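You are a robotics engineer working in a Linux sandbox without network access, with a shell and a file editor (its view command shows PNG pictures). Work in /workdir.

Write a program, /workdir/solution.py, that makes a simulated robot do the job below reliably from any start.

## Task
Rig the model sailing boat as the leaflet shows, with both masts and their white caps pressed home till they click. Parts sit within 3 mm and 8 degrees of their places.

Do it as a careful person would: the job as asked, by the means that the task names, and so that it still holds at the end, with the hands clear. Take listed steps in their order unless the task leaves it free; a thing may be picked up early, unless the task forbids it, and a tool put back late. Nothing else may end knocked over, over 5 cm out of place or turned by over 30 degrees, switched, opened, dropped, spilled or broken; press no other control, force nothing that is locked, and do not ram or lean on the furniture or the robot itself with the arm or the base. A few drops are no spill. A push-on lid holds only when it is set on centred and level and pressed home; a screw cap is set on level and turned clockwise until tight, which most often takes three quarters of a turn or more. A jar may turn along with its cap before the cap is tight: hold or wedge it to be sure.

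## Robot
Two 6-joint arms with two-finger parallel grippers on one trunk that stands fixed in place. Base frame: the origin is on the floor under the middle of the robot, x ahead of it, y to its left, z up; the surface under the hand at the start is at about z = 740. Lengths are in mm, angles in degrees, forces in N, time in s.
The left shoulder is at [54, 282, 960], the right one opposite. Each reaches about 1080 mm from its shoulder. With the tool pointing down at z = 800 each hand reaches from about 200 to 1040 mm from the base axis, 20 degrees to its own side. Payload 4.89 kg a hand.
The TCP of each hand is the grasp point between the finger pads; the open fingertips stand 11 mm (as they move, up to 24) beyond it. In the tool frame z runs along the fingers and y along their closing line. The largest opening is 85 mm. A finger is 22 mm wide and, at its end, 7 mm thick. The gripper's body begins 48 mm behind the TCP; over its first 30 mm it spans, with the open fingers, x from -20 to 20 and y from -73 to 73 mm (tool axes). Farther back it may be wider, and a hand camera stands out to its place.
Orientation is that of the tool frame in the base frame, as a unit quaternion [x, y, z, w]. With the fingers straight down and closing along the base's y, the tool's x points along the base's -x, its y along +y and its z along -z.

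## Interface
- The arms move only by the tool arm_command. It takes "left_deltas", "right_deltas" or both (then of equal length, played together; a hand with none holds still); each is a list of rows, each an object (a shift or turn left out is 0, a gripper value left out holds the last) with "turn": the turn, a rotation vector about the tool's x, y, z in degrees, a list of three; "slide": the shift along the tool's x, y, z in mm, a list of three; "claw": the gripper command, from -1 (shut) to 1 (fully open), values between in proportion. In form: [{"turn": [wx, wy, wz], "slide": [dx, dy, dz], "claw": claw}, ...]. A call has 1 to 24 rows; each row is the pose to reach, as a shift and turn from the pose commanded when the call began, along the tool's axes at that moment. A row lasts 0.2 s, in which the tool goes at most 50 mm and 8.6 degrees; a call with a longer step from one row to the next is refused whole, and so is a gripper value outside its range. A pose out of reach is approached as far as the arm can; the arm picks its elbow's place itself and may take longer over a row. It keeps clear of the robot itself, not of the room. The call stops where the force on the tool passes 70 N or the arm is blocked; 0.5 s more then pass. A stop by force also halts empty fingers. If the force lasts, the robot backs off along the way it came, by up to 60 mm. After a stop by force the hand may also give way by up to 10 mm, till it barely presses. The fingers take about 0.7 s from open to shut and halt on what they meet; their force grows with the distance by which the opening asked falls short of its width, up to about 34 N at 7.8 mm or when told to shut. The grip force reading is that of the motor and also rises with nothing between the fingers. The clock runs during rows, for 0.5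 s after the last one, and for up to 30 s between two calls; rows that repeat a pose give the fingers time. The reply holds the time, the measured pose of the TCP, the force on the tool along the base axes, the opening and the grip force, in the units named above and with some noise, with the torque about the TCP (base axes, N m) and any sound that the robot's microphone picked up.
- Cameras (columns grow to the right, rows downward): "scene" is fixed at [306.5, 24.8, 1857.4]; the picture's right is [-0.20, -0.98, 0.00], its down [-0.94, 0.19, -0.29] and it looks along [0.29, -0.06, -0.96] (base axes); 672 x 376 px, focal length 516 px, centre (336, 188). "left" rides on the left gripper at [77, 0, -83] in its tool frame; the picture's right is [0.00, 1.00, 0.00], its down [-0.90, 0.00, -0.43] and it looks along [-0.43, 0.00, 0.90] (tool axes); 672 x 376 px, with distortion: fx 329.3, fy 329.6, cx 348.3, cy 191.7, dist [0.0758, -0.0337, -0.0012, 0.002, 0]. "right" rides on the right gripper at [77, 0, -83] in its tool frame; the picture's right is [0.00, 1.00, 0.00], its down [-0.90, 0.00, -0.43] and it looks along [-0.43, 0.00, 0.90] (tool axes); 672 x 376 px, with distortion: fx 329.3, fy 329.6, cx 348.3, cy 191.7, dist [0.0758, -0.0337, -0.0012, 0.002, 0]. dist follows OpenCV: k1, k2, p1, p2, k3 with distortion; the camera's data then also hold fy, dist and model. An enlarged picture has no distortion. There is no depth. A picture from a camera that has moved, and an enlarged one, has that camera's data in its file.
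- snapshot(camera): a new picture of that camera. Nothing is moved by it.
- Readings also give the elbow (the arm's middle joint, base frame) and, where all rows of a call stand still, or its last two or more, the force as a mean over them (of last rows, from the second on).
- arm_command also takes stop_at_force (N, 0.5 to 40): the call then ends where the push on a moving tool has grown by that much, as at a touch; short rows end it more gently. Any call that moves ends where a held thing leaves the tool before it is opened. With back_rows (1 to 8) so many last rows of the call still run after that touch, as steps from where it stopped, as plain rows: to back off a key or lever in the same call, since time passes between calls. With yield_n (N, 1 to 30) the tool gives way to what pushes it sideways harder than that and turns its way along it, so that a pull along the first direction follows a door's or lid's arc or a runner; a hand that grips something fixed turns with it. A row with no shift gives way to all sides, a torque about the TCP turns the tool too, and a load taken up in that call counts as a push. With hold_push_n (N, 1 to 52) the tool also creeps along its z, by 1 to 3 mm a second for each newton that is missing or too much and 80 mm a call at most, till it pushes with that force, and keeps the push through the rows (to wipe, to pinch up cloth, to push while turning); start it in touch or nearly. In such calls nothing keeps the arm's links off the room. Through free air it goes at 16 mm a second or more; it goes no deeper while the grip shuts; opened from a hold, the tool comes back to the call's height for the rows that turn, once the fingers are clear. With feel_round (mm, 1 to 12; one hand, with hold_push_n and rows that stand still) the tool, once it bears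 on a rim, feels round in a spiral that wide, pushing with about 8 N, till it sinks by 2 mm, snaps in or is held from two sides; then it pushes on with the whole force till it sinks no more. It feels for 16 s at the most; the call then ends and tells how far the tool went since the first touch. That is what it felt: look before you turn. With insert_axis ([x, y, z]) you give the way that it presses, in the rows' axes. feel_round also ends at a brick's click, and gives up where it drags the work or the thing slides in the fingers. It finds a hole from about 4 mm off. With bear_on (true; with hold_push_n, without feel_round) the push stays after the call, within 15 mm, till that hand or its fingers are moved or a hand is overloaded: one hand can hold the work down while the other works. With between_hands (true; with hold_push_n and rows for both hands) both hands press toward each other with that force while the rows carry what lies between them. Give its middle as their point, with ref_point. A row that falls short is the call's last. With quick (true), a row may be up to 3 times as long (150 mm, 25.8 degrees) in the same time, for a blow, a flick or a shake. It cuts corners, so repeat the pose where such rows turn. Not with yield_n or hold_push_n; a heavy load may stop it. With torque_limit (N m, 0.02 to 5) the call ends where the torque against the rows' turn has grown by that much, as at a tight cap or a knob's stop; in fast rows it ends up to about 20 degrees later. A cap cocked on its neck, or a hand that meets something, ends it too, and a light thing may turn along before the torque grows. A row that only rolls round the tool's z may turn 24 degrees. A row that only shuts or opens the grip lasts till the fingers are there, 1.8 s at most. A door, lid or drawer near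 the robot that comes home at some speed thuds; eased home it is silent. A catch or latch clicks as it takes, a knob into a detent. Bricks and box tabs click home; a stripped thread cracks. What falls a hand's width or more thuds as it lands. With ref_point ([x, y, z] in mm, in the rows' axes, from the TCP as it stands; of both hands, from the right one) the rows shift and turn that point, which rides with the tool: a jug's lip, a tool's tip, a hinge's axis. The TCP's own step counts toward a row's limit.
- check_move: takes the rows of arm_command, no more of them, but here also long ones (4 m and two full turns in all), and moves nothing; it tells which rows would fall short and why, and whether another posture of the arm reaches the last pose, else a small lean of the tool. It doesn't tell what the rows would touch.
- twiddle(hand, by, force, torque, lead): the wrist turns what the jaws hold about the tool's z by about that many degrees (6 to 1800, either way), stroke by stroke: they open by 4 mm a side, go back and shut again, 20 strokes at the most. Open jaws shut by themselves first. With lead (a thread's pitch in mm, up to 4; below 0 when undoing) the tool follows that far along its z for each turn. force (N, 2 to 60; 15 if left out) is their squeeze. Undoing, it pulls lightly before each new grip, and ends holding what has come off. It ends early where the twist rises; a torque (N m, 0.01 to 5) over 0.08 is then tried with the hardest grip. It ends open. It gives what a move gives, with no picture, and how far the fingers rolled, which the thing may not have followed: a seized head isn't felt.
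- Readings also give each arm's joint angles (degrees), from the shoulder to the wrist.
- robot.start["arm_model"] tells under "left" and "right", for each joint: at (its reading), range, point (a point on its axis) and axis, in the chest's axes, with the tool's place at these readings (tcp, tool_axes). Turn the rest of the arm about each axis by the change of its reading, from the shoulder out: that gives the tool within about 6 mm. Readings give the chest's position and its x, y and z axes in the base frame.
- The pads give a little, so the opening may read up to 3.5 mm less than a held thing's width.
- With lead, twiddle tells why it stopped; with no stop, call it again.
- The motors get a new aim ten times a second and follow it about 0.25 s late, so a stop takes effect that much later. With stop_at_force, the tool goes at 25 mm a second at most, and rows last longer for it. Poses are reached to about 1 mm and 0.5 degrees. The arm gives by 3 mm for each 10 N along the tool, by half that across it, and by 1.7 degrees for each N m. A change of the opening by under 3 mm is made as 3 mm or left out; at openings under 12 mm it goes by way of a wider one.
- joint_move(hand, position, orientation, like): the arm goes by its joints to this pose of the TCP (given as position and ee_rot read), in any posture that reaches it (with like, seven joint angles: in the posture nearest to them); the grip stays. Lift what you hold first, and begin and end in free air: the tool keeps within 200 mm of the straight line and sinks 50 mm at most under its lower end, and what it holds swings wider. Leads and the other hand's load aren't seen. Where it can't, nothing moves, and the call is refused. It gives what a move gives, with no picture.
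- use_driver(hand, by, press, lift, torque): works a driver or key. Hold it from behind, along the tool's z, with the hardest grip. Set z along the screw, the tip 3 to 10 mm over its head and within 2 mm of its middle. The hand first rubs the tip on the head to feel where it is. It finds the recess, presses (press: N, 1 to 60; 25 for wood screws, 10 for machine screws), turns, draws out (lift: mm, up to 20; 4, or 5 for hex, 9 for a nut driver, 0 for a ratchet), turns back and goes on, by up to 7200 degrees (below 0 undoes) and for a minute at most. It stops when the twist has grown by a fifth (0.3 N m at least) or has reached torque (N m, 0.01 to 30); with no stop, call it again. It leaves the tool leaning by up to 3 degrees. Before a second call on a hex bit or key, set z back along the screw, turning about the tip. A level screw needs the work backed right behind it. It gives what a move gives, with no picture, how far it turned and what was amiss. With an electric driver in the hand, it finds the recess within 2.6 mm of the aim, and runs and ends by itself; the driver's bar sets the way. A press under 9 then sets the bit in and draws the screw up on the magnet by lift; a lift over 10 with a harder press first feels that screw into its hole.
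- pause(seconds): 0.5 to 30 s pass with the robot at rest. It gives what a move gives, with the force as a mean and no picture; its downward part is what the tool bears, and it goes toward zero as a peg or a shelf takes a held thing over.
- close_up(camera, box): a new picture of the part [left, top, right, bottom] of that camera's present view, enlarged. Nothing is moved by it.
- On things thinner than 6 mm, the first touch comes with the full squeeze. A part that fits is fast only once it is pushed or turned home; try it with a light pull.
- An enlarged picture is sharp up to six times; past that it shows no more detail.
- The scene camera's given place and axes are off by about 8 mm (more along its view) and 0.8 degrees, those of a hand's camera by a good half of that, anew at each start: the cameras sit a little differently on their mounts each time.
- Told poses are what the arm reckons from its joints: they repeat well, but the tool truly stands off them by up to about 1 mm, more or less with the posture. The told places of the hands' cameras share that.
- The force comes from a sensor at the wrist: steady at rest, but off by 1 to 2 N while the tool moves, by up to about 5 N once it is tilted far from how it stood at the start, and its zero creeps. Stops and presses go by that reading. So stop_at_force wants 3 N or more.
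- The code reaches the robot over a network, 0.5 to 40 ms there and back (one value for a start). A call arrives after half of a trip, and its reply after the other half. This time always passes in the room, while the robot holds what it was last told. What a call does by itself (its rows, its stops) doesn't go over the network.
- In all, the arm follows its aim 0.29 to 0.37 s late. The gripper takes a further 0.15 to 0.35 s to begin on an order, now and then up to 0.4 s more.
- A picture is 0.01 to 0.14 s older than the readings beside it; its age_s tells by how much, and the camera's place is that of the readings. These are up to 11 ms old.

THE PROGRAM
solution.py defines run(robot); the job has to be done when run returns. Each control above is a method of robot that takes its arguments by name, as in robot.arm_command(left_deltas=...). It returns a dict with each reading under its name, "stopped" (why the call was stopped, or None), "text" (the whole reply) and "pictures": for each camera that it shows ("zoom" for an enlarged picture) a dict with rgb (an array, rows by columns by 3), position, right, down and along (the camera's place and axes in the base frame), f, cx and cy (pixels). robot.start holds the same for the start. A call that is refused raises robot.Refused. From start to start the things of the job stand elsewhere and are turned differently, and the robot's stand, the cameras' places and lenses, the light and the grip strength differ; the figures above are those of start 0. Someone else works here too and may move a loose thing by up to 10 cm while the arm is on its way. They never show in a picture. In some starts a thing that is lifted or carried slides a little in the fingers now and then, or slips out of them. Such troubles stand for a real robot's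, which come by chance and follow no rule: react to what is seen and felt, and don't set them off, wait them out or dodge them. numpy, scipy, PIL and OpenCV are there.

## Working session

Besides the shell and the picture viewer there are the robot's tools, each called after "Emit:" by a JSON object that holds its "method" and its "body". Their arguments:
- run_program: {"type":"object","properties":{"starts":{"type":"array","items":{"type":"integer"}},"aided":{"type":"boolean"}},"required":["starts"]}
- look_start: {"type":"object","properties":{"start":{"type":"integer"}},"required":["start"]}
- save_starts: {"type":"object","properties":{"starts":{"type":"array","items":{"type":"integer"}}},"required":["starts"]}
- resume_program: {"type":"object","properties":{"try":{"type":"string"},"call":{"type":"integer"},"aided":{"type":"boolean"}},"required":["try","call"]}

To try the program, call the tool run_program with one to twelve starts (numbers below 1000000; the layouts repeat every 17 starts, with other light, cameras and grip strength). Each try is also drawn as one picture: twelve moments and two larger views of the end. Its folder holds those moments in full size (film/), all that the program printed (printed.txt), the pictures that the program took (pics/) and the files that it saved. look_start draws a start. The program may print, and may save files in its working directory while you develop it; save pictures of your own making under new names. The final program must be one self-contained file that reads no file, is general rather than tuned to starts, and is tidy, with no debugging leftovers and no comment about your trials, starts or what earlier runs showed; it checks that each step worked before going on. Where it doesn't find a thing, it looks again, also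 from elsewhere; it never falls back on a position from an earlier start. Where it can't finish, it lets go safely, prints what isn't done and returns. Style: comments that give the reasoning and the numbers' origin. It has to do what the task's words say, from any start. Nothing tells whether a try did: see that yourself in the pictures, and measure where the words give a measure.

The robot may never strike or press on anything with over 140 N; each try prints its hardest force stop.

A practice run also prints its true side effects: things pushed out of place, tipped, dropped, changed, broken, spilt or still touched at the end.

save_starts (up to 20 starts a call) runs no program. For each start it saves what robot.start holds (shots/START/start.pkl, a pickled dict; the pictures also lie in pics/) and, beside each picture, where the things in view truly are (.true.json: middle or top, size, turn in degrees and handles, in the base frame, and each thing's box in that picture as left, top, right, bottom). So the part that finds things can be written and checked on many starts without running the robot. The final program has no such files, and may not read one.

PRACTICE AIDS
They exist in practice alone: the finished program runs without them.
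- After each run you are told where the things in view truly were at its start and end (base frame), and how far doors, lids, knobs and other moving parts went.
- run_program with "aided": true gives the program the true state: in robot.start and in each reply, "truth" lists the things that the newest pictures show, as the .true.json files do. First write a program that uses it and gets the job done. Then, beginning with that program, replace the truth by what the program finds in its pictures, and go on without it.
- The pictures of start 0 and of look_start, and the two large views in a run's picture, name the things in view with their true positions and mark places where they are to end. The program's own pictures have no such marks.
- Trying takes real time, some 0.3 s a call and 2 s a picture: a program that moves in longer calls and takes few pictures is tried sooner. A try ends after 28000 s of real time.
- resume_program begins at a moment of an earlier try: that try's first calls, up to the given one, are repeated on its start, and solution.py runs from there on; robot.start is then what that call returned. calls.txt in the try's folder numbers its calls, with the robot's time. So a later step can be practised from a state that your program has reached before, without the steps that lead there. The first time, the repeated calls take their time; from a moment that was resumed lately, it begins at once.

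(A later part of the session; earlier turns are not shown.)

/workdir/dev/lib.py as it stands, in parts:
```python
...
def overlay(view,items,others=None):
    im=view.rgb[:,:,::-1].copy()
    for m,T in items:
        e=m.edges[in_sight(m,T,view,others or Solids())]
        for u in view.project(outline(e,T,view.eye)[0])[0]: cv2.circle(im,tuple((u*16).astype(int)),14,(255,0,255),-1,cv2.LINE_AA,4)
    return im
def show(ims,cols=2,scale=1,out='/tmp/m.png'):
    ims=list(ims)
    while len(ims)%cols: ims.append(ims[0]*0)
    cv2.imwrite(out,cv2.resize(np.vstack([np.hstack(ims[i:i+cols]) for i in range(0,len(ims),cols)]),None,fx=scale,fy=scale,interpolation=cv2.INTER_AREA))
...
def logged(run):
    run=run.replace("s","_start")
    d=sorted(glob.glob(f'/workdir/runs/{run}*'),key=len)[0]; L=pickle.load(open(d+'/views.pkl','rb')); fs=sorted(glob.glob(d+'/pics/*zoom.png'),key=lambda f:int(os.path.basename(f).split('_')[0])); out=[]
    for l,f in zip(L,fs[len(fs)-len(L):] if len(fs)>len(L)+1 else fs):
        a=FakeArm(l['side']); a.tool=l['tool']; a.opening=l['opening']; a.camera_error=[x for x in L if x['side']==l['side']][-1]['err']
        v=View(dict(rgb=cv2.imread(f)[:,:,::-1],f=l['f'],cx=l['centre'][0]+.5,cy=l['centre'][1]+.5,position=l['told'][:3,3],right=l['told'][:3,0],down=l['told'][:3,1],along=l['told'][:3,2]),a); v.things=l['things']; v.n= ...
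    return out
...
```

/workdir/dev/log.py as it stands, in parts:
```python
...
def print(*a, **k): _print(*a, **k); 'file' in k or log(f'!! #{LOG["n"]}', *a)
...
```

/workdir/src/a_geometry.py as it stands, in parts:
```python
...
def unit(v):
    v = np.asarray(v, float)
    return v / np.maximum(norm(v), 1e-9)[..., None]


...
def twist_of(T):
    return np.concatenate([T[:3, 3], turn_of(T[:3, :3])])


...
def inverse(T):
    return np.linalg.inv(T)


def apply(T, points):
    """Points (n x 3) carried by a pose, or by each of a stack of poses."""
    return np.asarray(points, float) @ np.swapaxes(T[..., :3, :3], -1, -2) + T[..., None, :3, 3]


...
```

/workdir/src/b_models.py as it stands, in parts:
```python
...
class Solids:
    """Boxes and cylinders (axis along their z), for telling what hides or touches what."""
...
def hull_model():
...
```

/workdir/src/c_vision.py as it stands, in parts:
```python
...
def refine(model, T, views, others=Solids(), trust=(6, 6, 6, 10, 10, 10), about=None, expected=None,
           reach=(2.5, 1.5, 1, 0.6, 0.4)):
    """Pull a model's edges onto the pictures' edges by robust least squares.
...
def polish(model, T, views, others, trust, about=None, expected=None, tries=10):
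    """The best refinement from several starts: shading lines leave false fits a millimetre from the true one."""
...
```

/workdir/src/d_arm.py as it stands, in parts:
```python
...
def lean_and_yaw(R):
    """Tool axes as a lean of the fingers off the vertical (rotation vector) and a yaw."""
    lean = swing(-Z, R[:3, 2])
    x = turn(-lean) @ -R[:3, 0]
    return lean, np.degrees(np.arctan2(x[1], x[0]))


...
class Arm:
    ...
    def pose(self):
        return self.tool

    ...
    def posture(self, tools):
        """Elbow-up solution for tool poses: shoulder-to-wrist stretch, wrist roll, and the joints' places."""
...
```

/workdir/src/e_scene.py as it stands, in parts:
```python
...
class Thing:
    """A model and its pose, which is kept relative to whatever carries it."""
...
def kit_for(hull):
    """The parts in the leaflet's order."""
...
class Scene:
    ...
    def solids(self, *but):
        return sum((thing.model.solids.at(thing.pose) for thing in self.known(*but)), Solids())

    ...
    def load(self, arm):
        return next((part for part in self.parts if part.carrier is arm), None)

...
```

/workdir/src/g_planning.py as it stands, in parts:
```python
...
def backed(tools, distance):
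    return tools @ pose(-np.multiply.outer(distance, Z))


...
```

```bash
cd /workdir/dev && sed -n '/== stock/,/#199/p' ../runs/021_start20/log.txt | grep -v "F by as" | cut -c1-170 | head -50; grep -A8 "#351  " ../runs/021_start20/log.txt | cut -c1-170;  grep -B7 "#378 adv" ../runs/021_start20/log.txt | cut -c1-170
```

```text
== stock call 80 t=189
  hull [ 855.7 -129.1  741. ] yaw -83.2 tilt 0.3
 plan name board cost 8 1s right pt [49.  0. 14.] w6 c0 tilt 0  right pt [49.  0. 14.] w6 c0 tilt 6
  cand name board v44-44  [0.92 0.88] [634.8  67.9 769.4] yaw -90.1 tilt 0.1 0.3s
!! #105 advance: the fingers missed the name board
  hull [ 855.3 -128.5  740.8] yaw -83.3 tilt 0.3
== recovered call 114 t=274
  cand name board v48-49  [0.76 0.82 0.8 ] [635.1  65.8 764.1] yaw -90.3 tilt 0.0 0.5s
 plan name board cost 20 1s right pt [49.  0. 14.] w6 c0 tilt 0  right pt [49.  0. 14.] w6 c0 tilt 6
  cand name board v50-50  [0.94 0.91 0.86] [634.8  68.9 770.2] yaw -90.3 tilt 0.1 0.2s
 picked name board #123 o6.0
  line v51 #126 0.92 miss [-1.9  2.2 37.5] [-1.5  2.4 32. ] hand [ 0.1 -0.4 -0.5  0.7  2.5  0.1]
  line v52 #130 0.83/0.88 miss [ 2. -3. 14.] [ 0.9 -3.1 19.1] hand [-1.2 -0.2  0.1 -0.7 -0.1  0.2]
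  line v54 #133 0.84/0.85 miss [-0.2  0.8 10.7] [-0.2  0.8 10.6] hand [-1.  -0.2  0.1 -1.  -0.2  0.1]
  line v56 #136 0.84/0.76 miss [ 0.6 -0.3 -2.3] [ 0.8 -0.3 -1.8] hand [-0.7 -0.4  0.3 -1.2 -0.4  0.1]
  inspect name board v58+  0.80/0.76 [ 0.2  1.1 -0.2  1.2 -0.3 -0. ] True 
== name board done=True call 140 t=312
 plan aft keg cost 3 0s right pt [0. 0. 7.] w22 c0 tilt 15  right pt [0. 0. 7.] w22 c0 tilt 15
  cand aft keg v60-60  [0.9] [ 732.5 -293.1  758.2] yaw 158.8 tilt 0.0 0.2s
 picked aft keg #146 o22.4
  line v61 #150 0.86 miss [ 0.8 -0.4 33.9] hand [-0.9  0.4  0.   0.  -0.4  0.2]
  line v62 #154 0.85/0.80 miss [-0.4 -0.  21.3] hand [-0.6  0.9 -0.5  0.1 -0.4  0.3]
  line v64 #157 0.86/0.81 miss [-0.5  0.1 13.4] hand [-0.5  0.2 -0.1 -0.  -0.4  0.4]
  line v66 #160 0.71/0.76 miss [ 0.6 -0.3  1.2] hand [-0.7  0.4 -0.1  0.1 -0.6  0.4]
  inspect aft keg v68+  0.81/0.73 [ 0.3  0.1  1.4 -0.5  0.2  0.4] True 
== aft keg done=True call 164 t=354
 plan forward keg cost 3 1s right pt [0. 0. 7.] w22 c0 tilt 15  right pt [0. 0. 7.] w22 c0 tilt 15
  cand forward keg v70-70  [0.89] [768.2 145.9 758.1] yaw 171.1 tilt 0.0 0.2s
 picked forward keg #170 o22.4
  line v71 #174 0.85 miss [-0.6  0.1 33.3] hand [-0.3  0.4 -0.1  0.5  0.   0.3]
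  line v72 #178 0.81/0.80 miss [ 0.5 -0.6 20.5] hand [-0.2 -0.2 -0.9  0.7 -0.2  0.4]
  line v74 #181 0.82/0.80 miss [-0.4 -0.2 13.1] hand [ 0.1  0.4 -0.5  0.8 -0.2  0.4]
  line v76 #184 0.68/0.69 miss [-0. -0.  1.] hand [-0.1  0.1 -0.7  1.1 -0.2  0.5]
  inspect forward keg v78+  0.79/0.74 [-0.3 -0.   1.2  0.2 -0.6 -0.2] True 
== forward keg done=True call 188 t=394
 plan orange thwart cost 4 0s left pt [0. 0. 0.] w77 c3 tilt 0  left pt [0. 0. 0.] w77 c3 tilt 0
  cand orange thwart v80-80  [0.88] [ 632.  -135.   761.7] yaw 89.5 tilt 0.0 0.2s
 picked orange thwart #195 o76.8
!! #199 advance: the hull is not where it was
   #351  [705.7, -403.3, 913.7] F[-0.6, 0.2, 0.1] o0.0 the held thing left the tool; the commanded pose i heard: thud
!! #351 advance: the right arm was stopped on its way
  hull [ 855.4 -128.6  740.3] yaw -83.3 tilt 0.2
== recovered call 359 t=722
  cand pole 3 v146-147  []  0.5s
  cand pole 3 v146-147 any [0.83 0.77 0.77] [ 755.  -351.7  764.1] yaw -32.1 tilt 90.1 2.5s
  cand pole 3 v148-149  [0.84 0.68] [ 754.6 -351.9  763.5] yaw -111.7 tilt 90.4 0.3s
 plan pole 3 cost 54 16s left pt [ 0. 70.  0.] w11 c23 tilt 45  left pt [ 0. 70.  0.] w11 c23 tilt 45
  cand pole 3 v150-150  [0.81 0.57 0.67] [ 753.3 -357.4  761. ] yaw -141.2 tilt 90.8 0.2s
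== recovered call 359 t=722
  cand pole 3 v146-147  []  0.5s
  cand pole 3 v146-147 any [0.83 0.77 0.77] [ 755.  -351.7  764.1] yaw -32.1 tilt 90.1 2.5s
  cand pole 3 v148-149  [0.84 0.68] [ 754.6 -351.9  763.5] yaw -111.7 tilt 90.4 0.3s
 plan pole 3 cost 54 16s left pt [ 0. 70.  0.] w11 c23 tilt 45  left pt [ 0. 70.  0.] w11 c23 tilt 45
  cand pole 3 v150-150  [0.81 0.57 0.67] [ 753.3 -357.4  761. ] yaw -141.2 tilt 90.8 0.2s
 picked pole 3 #374 o11.2
!! #378 advance: the hull is not where it was
```

```bash
cd /workdir/dev && cat > q.py <<'E'
from lib import *
V=logged('021s20'); h=hull_model(); ims=[]
for n in (81,151,155,150):
    v=V[n]; T=v.things['hull']; f=refine(h,T,[v],Solids(),(1.5,1.5,1,.2,.2,.4)); p=polish(h,T,[v],Solids(),(1.5,1.5,1,.2,.2,.4)); print(n,round(f.support,2),f.seen,round(p.support,2),(p.pose-T)[:3,3])
    ims.append(overlay(v,[(h,T)]))
show(ims,2,1)
E
python3 q.py
```

```text
81 0.37 112 0.45 [-0.27 -0.47 -1.27]
151 0.37 677 0.37 [-1.18  0.68  0.12]
155 0.38 678 0.38 [-1.51  0.66 -0.06]
150 0.0 0 0.0 [ 0. -0.  0.]
```

View /tmp/m.png

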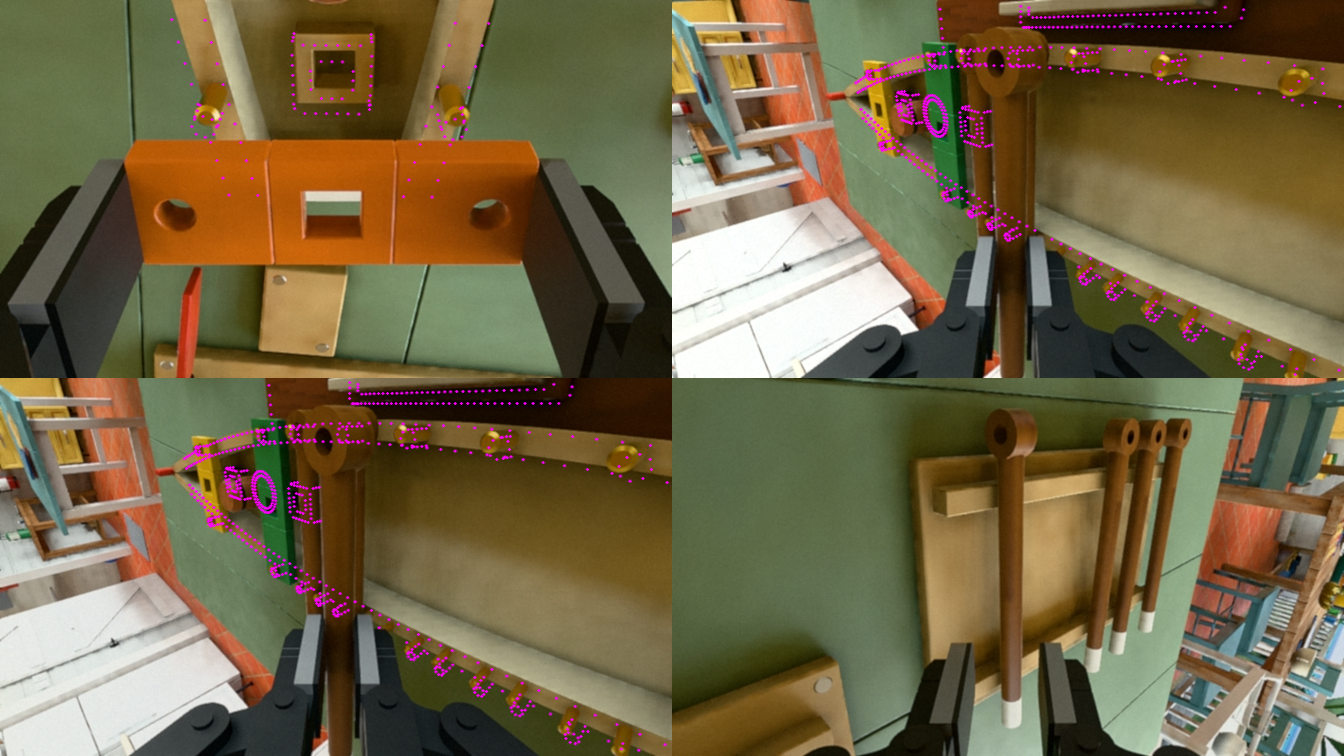

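```bash
cd /workdir/dev && cat > q.py <<'E'
from lib import *
V=logged('021s20'); h=hull_model(); ims=[]
H=Thing('hull',h); parts={p.name:p.model for p in kit_for(H)}
print([twist_of(V[n].arm.camera_error).round(2) for n in (81,80,50)],[V[n].arm.side for n in (81,151,50)])
for n,pl in ((81,(-205,0,85)),(151,(-34,-45,90)),(155,(-34,-45,90))):
    v=V[n]; T=v.things['hull']; S=sum((parts[k].solids.at(v.things[k]) for k in parts if k in v.things),Solids()); ab=pose(apply(T,[pl])[0])
    for tr in (HULL_PLAY,(3,3,3,.3,.3,.5),(3,3,3,1,1,1)):
        f=refine(h,T,[v],S,tr,ab); p=polish(h,T,[v],S,tr,ab,tries=20); print(n,round(f.support,2),f.seen,twist_of(inverse(ab)@f.pose@inverse(T)@ab),round(p.support,2),twist_of(inverse(ab)@p.pose@inverse(T)@ab))
    ims.append(overlay(v,[(h,p.pose)],S))
show(ims[:2],2,1)
for n in range(20,30):
    v=V[n]; T=V[40].things['hull']; f=polish(h,T,[v],Solids(),(3,3,3,.5,.5,.5)); print(n,v.arm.side,unit(v.eye-T[:3,3]),lean_and_yaw(v.tool)[1].round(),round(f.support,2),(f.pose-T)[:3,3])
E
python3 q.py
```

```text
[array([ 2.28, -2.68, -0.23, -0.33,  0.38, -0.02]), array([ 2.28, -2.68, -0.23, -0.33,  0.38, -0.02]), array([-1.57, -3.87, -6.75,  0.06,  0.21,  0.47])] ['left', 'left', 'right']
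81 0.38 100 [-0.89  0.33 -0.92  0.01  0.01 -0.13] 0.48 [-0.86 -1.14 -0.65  0.01 -0.03  0.03]
81 0.41 100 [-0.91  0.83 -2.13 -0.02  0.02 -0.03] 0.81 [-0.41 -2.92 -1.11 -0.02 -0.03  0.35]
81 0.44 100 [-0.74  0.54 -2.21 -0.02  0.49  0.07] 0.81 [-0.4  -2.86 -1.19 -0.13  0.05  0.44]
151 0.49 389 [-1.53  1.06 -0.21 -0.35 -0.24  0.08] 0.49 [-1.53  1.06 -0.21 -0.35 -0.24  0.08]
151 0.49 391 [-1.56  1.09 -0.43 -0.39 -0.38  0.07] 0.62 [-0.88 -2.79 -0.35 -0.1  -0.15  0.16]
151 0.49 392 [-1.59  1.11 -0.66 -0.42 -0.53  0.06] 0.58 [-1.68 -3.28  0.58  0.11  0.03  0.48]
155 0.48 395 [-1.57  0.84 -0.36 -0.37 -0.13  0.06] 0.52 [-1.26 -1.79 -0.34 -0.1  -0.1   0.15]
155 0.48 394 [-1.58  1.03 -0.51 -0.44 -0.19  0.04] 0.69 [-1.02 -3.05 -0.28 -0.05  0.07  0.18]
155 0.49 393 [-1.58  1.11 -0.67 -0.49 -0.28  0.02] 0.67 [-1.11 -3.01  0.67 -0.06  0.64  0.24]
20 right [-0.23  0.15  0.96] 118.0 0.84 [0.15 2.5  0.21]
21 right [-0.25 -0.4   0.88] 33.0 0.8 [-0.39  2.29  0.19]
22 right [-0.25  0.17  0.95] -58.0 0.81 [ 0.18  2.05 -0.36]
23 right [-0.23  0.44  0.87] -115.0 0.79 [ 0.37  2.2  -0.66]
24 right [ 0.15 -0.21  0.97] -153.0 0.8 [-0.19  1.98  0.57]
25 left [-0.01  0.27  0.96] 122.0 0.73 [0.03 0.84 1.73]
26 left [-0.48 -0.    0.88] 55.0 0.81 [-0.02 -0.25 -0.3 ]
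27 left [-0.41  0.24  0.88] -30.0 0.78 [ 0.27 -0.18 -0.37]
28 left [-0.46  0.01  0.89] -84.0 0.81 [ 0.02  0.12 -0.43]
29 left [0.   0.47 0.88] -145.0 0.72 [-0.02 -0.16  0.51]
```

View /tmp/m.png

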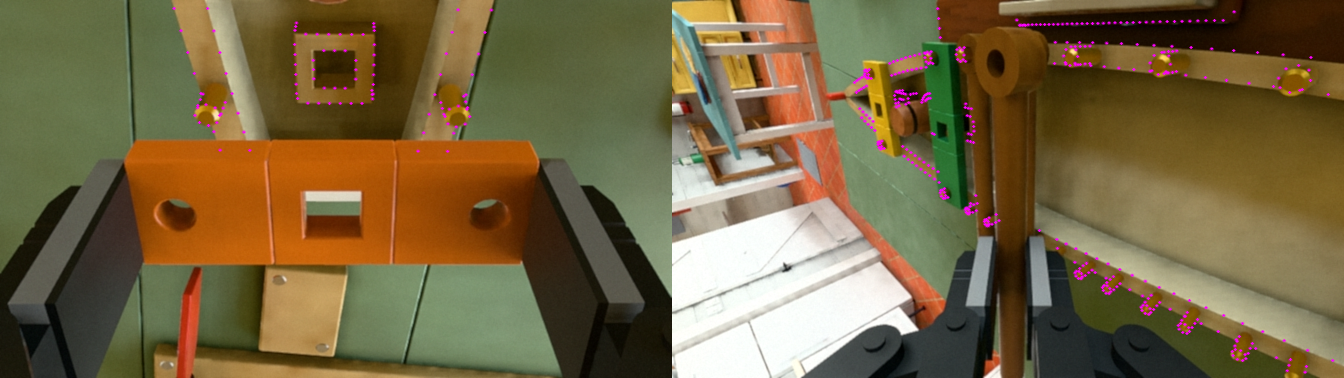

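```bash
cd /workdir/dev && grep -A32 "plan aft keg" ../runs/021_start25/log.txt | head -44 | cut -c1-160; grep -h "70 N\|force on\|F\[.*[0-9][0-9]\.[0-9]" ../runs/021_start25/log.txt | grep -v "o[0-9.]* $" | head -8 | cut -c1-200
```

```text
 plan aft keg cost 2 5s right pt [-0. -0. -7.] w22 c0 tilt 0  right pt [-0. -0. -7.] w22 c0 tilt 0
  cand aft keg v56-56  [0.89] [ 677.1 -241.3  760.5] yaw 68.1 tilt 0.0 0.3s
 picked aft keg #116 o21.9
  line v57 #120 0.86 miss [ 0.9 -0.7 32.7] hand [-0.8  0.   0.5  0.   0.2 -0. ]
  line v58 #125 0.87/0.78 miss [ 0.1  0.3 20.9] hand [-0.5 -0.1  0.7 -0.1  0.2 -0.1]
  line v60 #128 0.88/0.78 miss [-0.5 -0.4 12.6] hand [-0.3 -0.3  0.7 -0.1  0.2 -0.3]
   #129  [580.9, 250.1, 835.3] F[0.3, -0.3, 0.8] o21.9 F by as much as was asked; the commanded pose now 
  line v62 #131 0.86/0.78 miss [0.3 0.4 5.4] hand [-0.8 -0.2  0.4  0.1 -0.  -0.4]
  line v64 #134 0.87/0.77 miss [ 0.5 -0.8 14.1] hand [-0.6 -0.3  0.4  0.   0.4 -0.5]
  line v66 #137 0.88/0.77 miss [-0.4 -0.1 10. ] hand [-0.4  0.1  0.4  0.   0.3 -0.7]
   #138  [581.1, 250.0, 835.1] F[-0.2, -0.3, 1.2] o21.9 F by as much as was asked; the commanded pose now 
  line v68 #140 0.86/0.74 miss [0.4 0.5 5.3] hand [-0.5 -0.1  0.7  0.2 -0.2 -0.8]
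  line v70 #143 0.86/0.77 miss [-0.2  0.1 14. ] hand [-0.5 -0.3  0.7  0.2 -0.  -0.9]
  line v72 #146 0.88/0.77 miss [-0.1  0.1  9.5] hand [-0.7 -0.   0.6  0.  -0.  -1. ]
   #147  [580.8, 249.1, 835.1] F[0.0, 0.0, 1.0] o21.9 F by as much as was asked; the commanded pose now 
  line v74 #149 0.88/0.73 miss [ 0.1 -0.3  5.2] hand [-0.7 -0.1  0.9  0.1  0.2 -1.2]
  line v76 #152 0.87/0.77 miss [ 0.3 -0.2 14.3] hand [-0.8 -0.3  0.7  0.   0.  -1.3]
  line v78 #155 0.88/0.76 miss [-0.3  0.2  8.9] hand [-0.6 -0.3  0.7  0.1 -0.  -1.4]
   #156  [580.8, 249.5, 835.2] F[0.2, -0.2, 0.6] o21.9 F by as much as was asked; the commanded pose now 
  line v80 #158 0.89/0.76 miss [-0.1 -0.1  5.3] hand [-0.9 -0.4  0.7  0.1 -0.1 -1.5]
!! #159 advance: the aft keg does not go into its place
  hull [581.5  83.4 740.5] yaw -90.1 tilt 0.2
== recovered call 170 t=320
 plan aft keg cost 1 0s right pt [-0. -0. -7.] w22 c0 tilt 0  right pt [-0. -0. -7.] w22 c0 tilt 0
  line v85 #174 0.88 miss [-0.2 -2.4 33.8] hand [ 0.1 -0.  -0.5  0.3  0.2 -1.5]
  line v86 #178 0.85/0.80 miss [ 0.5 -0.3 21.2] hand [ 0.1  0.2 -1.   0.2 -0.1 -1.5]
  line v88 #181 0.87/0.82 miss [-0.3  0.6 12.7] hand [ 0.2 -0.3 -1.   0.2 -0.1 -1.5]
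   #182  [580.9, 249.3, 835.1] F[0.4, -0.4, 0.7] o21.6 F by as much as was asked; the commanded pose now 
  line v90 #184 0.87/0.82 miss [ 0.1 -0.3  7.1] hand [ 0.4 -0.4 -1.2  0.1  0.  -1.5]
  line v92 #187 0.86/0.83 miss [ 0.1 -0.5 16.1] hand [ 0.2 -0.2 -1.2  0.2 -0.1 -1.6]
  line v94 #190 0.86/0.83 miss [-0.  -0.2 10.7] hand [ 0.4 -0.1 -0.8  0.3 -0.  -1.6]
   #191  [581.2, 250.0, 835.3] F[0.1, -0.3, 0.1] o21.6 F by as much as was asked; the commanded pose now 
   #192 feel [580.4, 247.0, 835.2] F[0.4, -0.2, -0.2] o21.6 it sank and bears again, or is held from two sides
  line v96 #194 0.87/0.82 miss [ 0.8 -0.2  7.1] hand [-0.2 -0.1 -1.3  0.3 -0.  -1.6]
  line v98 #197 0.84/0.81 miss [ 0.5  0.3 16.3] hand [ 0.3 -0.1 -1.   0.1 -0.  -1.6]
  line v100 #200 0.84/0.84 miss [-0.7  0.2 11.2] hand [ 0.2 -0.5 -1.   0.1 -0.1 -1.5]
   #201  [579.8, 247.1, 835.2] F[0.5, -0.6, 0.6] o21.6 F by as much as was asked; the commanded pose now 
   #202 feel [579.1, 249.1, 835.4] F[-0.7, 0.2, 0.8] o21.6 it sank and bears again, or is held from two sides
!! #204 advance: the hull is not where it was
  hull [580.2  83.9 740.6] yaw -89.5 tilt 0.2
== recovered call 215 t=401
 plan aft keg cost 3 0s right pt [-0. -0. -7.] w22 c0 tilt 0  right pt [-0. -0. -7.] w22 c0 tilt 0
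  line v107 #219 0.87 miss [ 2.4 -1.  34.4] hand [-0.5 -0.3 -1.3  0.1 -0.2 -1.6]
  line v108 #224 0.88/0.75 miss [ 0.1 -0.2 20.9] hand [-0.5 -0.4 -1.6  0.1 -0.  -1.7]
   #129  [580.9, 250.1, 835.3] F[0.3, -0.3, 0.8] o21.9 F by as much as was asked; the commanded pose now 
   #138  [581.1, 250.0, 835.1] F[-0.2, -0.3, 1.2] o21.9 F by as much as was asked; the commanded pose now 
   #147  [580.8, 249.1, 835.1] F[0.0, 0.0, 1.0] o21.9 F by as much as was asked; the commanded pose now 
   #156  [580.8, 249.5, 835.2] F[0.2, -0.2, 0.6] o21.9 F by as much as was asked; the commanded pose now 
   #182  [580.9, 249.3, 835.1] F[0.4, -0.4, 0.7] o21.6 F by as much as was asked; the commanded pose now 
   #191  [581.2, 250.0, 835.3] F[0.1, -0.3, 0.1] o21.6 F by as much as was asked; the commanded pose now 
   #192 feel [580.4, 247.0, 835.2] F[0.4, -0.2, -0.2] o21.6 it sank and bears again, or is held from two sides
   #201  [579.8, 247.1, 835.2] F[0.5, -0.6, 0.6] o21.6 F by as much as was asked; the commanded pose now 
```

```bash
cd /workdir/dev && for r in 24 25; do grep -h "   #" ../runs/021_start$r/log.txt | grep -v "F by as much\|it sank and bears again" | head -8 | cut -c1-200; done; sed -n '/== stock/,/name board done=True/p' ../runs/021_start22/log.txt | grep -v "F by as" | cut -c1-170 | head -48
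```

```text
   #259 feel [673.6, 95.6, 836.4] F[0.3, 0.4, 1.5] o21.6 the force on the tool passed its limit at 70 N (th
   #262  [673.4, 95.3, 837.2] F[0.8, 0.4, 1.1] o21.6 the force on the tool passed its limit at 70 N (th
   #269 feel [672.2, 92.6, 836.1] F[0.3, 0.0, 0.0] o21.6 the force on the tool passed its limit at 70 N (th
   #279 feel [669.7, 92.2, 836.3] F[-0.2, -0.3, -0.3] o21.6 the force on the tool passed its limit at 70 N (th
   #285  [669.0, 92.1, 839.5] F[0.9, 0.0, 2.4] o21.6 the force on the tool passed its limit at 70 N (th
   #286  [668.8, 92.1, 836.5] F[0.0, -0.3, 0.0] o21.6 the force on the tool passed its limit at 70 N (th
   #319 feel [673.1, 91.5, 835.3] F[0.7, 0.1, 1.2] o21.6 the force on the tool passed its limit at 70 N (th
   #329 feel [672.8, 91.4, 835.9] F[0.1, 0.3, 0.7] o21.6 the force on the tool passed its limit at 70 N (th
   #248 feel [576.2, 244.2, 835.2] F[1.2, -3.4, 7.8] o21.6 
   #284  [578.9, 244.2, 835.4] F[0.6, -0.1, 2.3] o21.6 the force on the tool passed its limit at 70 N (th
   #287  [578.9, 244.3, 836.3] F[0.8, 0.2, -0.2] o21.6 the force on the tool passed its limit at 70 N (th
   #294 feel [578.4, 245.2, 835.2] F[0.0, -0.8, 0.9] o21.6 the force on the tool passed its limit at 70 N (th
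   #304 feel [579.8, 246.8, 835.5] F[0.8, -0.7, 1.5] o21.6 the force on the tool passed its limit at 70 N (th
   #314 feel [580.4, 243.6, 835.8] F[0.4, -0.5, 0.8] o21.6 the force on the tool passed its limit at 70 N (th
== stock call 74 t=187
 plan name board cost 8 0s right pt [49.  0. 14.] w6 c0 tilt 0  right pt [49.  0. 14.] w6 c0 tilt 6
  cand name board v38-38  [0.92 0.91] [814.9 -60.2 773.5] yaw -89.8 tilt 0.0 0.2s
 picked name board #79 o6.0
  line v39 #82 0.91 miss [-0.8  0.2 37.1] [-0.6  0.4 31.8] hand [ 0.2  0.4 -0.1 -0.1  2.8  0. ]
  line v40 #86 0.88/0.88 miss [ 1.3 -4.  11.3] [ 0.7 -3.9 17.4] hand [-2.1  0.2  2.1 -0.3 -0.4  0.2]
  line v42 #89 0.87/0.85 miss [-0.3  0.4 11.6] [-0.1  0.4 11.4] hand [-1.6  0.1  2.4 -0.5 -0.3  0.1]
!! #90 advance: the name board slipped out of the fingers
   #93  [545.8, 18.0, 824.4] F[0.5, -0.8, 0.9] o0.0 the held thing left the tool; the commanded pose i
  hull [614.8  69.8 741.4] yaw -86.3 tilt 0.3
== recovered call 101 t=238
  cand name board v47-48  []  0.3s
  cand name board v47-48 any [0.83 0.83 0.77] [547.5  64.6 776.8] yaw 93.8 tilt 0.0 2.6s
  cand name board v49-50  [0.82] [545.5  64.5 776.5] yaw 94.0 tilt 8.4 0.4s
!! #109 advance: no way was found to grip the name board
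  hull [614.6  69.3 741.2] yaw -86.3 tilt 0.2
== recovered call 119 t=287
  cand name board v54-55  [0.84] [547.8  66.7 777.6] yaw 94.0 tilt 0.0 0.4s
== name board done=True call 123 t=295
```

```bash
cd /workdir/dev && cat > q.py <<'E'
from lib import *
L=pickle.load(open('/workdir/runs/021_start18/views.pkl','rb'))
st=pickle.load(open('/workdir/runs/021_start18/state_149.pkl','rb'))['start']
class R: start=st
arms={s:Arm(R,s) for s in('left','right')}
for n in (234,241,248,255,262):
    l=L[n]; a=arms[l['side']]; T=backed(l['tool'],np.array([0,-30,-60])); s,r,j=a.posture(T); print(n,l['side'],T[2,:3,3],l['tool'][:3,2],s.round(),r.round(),j[2].round().tolist())
for run in sorted(glob.glob('/workdir/runs/02[01]*')):
    L=pickle.load(open(run+'/views.pkl','rb')); st=pickle.load(open(glob.glob(run+'/state_*.pkl')[0],'rb'))['start']; R.start=st; arms={s:Arm(R,s) for s in('left','right')}
    print(run[-10:],np.sort([arms[l['side']].posture(l['tool'])[0] for l in L])[-6:].round())
E
python3 q.py; sed -n '550,560p' ../runs/021_start18/calls.txt
```

```text
234 left [928.   387.85 814.98] [-0.02 -0.47 -0.88] [786. 779. 773.] [107. 106. 105.] [[436.0, 514.0, 1135.0], [806.0, 607.0, 1044.0], [838.0, 478.0, 1044.0], [934.0, 502.0, 1028.0]]
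241 left [930.94 388.33 817.09] [ 0.   -0.47 -0.88] [781. 775. 770.] [108. 107. 106.] [[433.0, 515.0, 1140.0], [802.0, 608.0, 1043.0], [835.0, 479.0, 1043.0], [930.0, 503.0, 1030.0]]
248 left [929.65 388.25 816.11] [-0.02 -0.47 -0.88] [785. 779. 773.] [107. 106. 105.] [[435.0, 514.0, 1136.0], [805.0, 606.0, 1045.0], [838.0, 477.0, 1045.0], [933.0, 501.0, 1030.0]]
255 left [930.1  388.16 815.98] [-0.02 -0.47 -0.88] [788. 781. 776.] [107. 106. 106.] [[437.0, 514.0, 1132.0], [808.0, 607.0, 1045.0], [840.0, 478.0, 1045.0], [936.0, 502.0, 1029.0]]
262 left [919.68 321.58 805.67] [ 0.46  0.47 -0.75] [659. 668. 678.] [-90. -89. -88.] [[423.0, 382.0, 1177.0], [734.0, 350.0, 940.0], [721.0, 218.0, 940.0], [808.0, 209.0, 988.0]]
20_start17 [795. 795. 795. 795. 796. 796.]
20_start19 [791. 791. 795. 795. 795. 795.]
21_start18 [ 799.  801.  806.  808.  812. 1000.]
21_start20 [794. 795. 796. 796. 800. 800.]
21_start21 [ 796.  796. 1000. 1000. 1000. 1000.]
21_start22 [796. 796. 798. 799. 801. 804.]
21_start24 [793. 794. 794. 794. 794. 799.]
21_start25 [779. 794. 794. 794. 794. 799.]
550 1184.0 s arm_command
551 1184.0 s close_up
552 1184.0 s close_up
553 1188.5 s arm_command
554 1191.8 s arm_command
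555 1191.8 s close_up
556 1193.3 s arm_command
557 1196.5 s arm_command
558 1197.5 s pause
559 1201.4 s arm_command
560 1202.4 s pause
```

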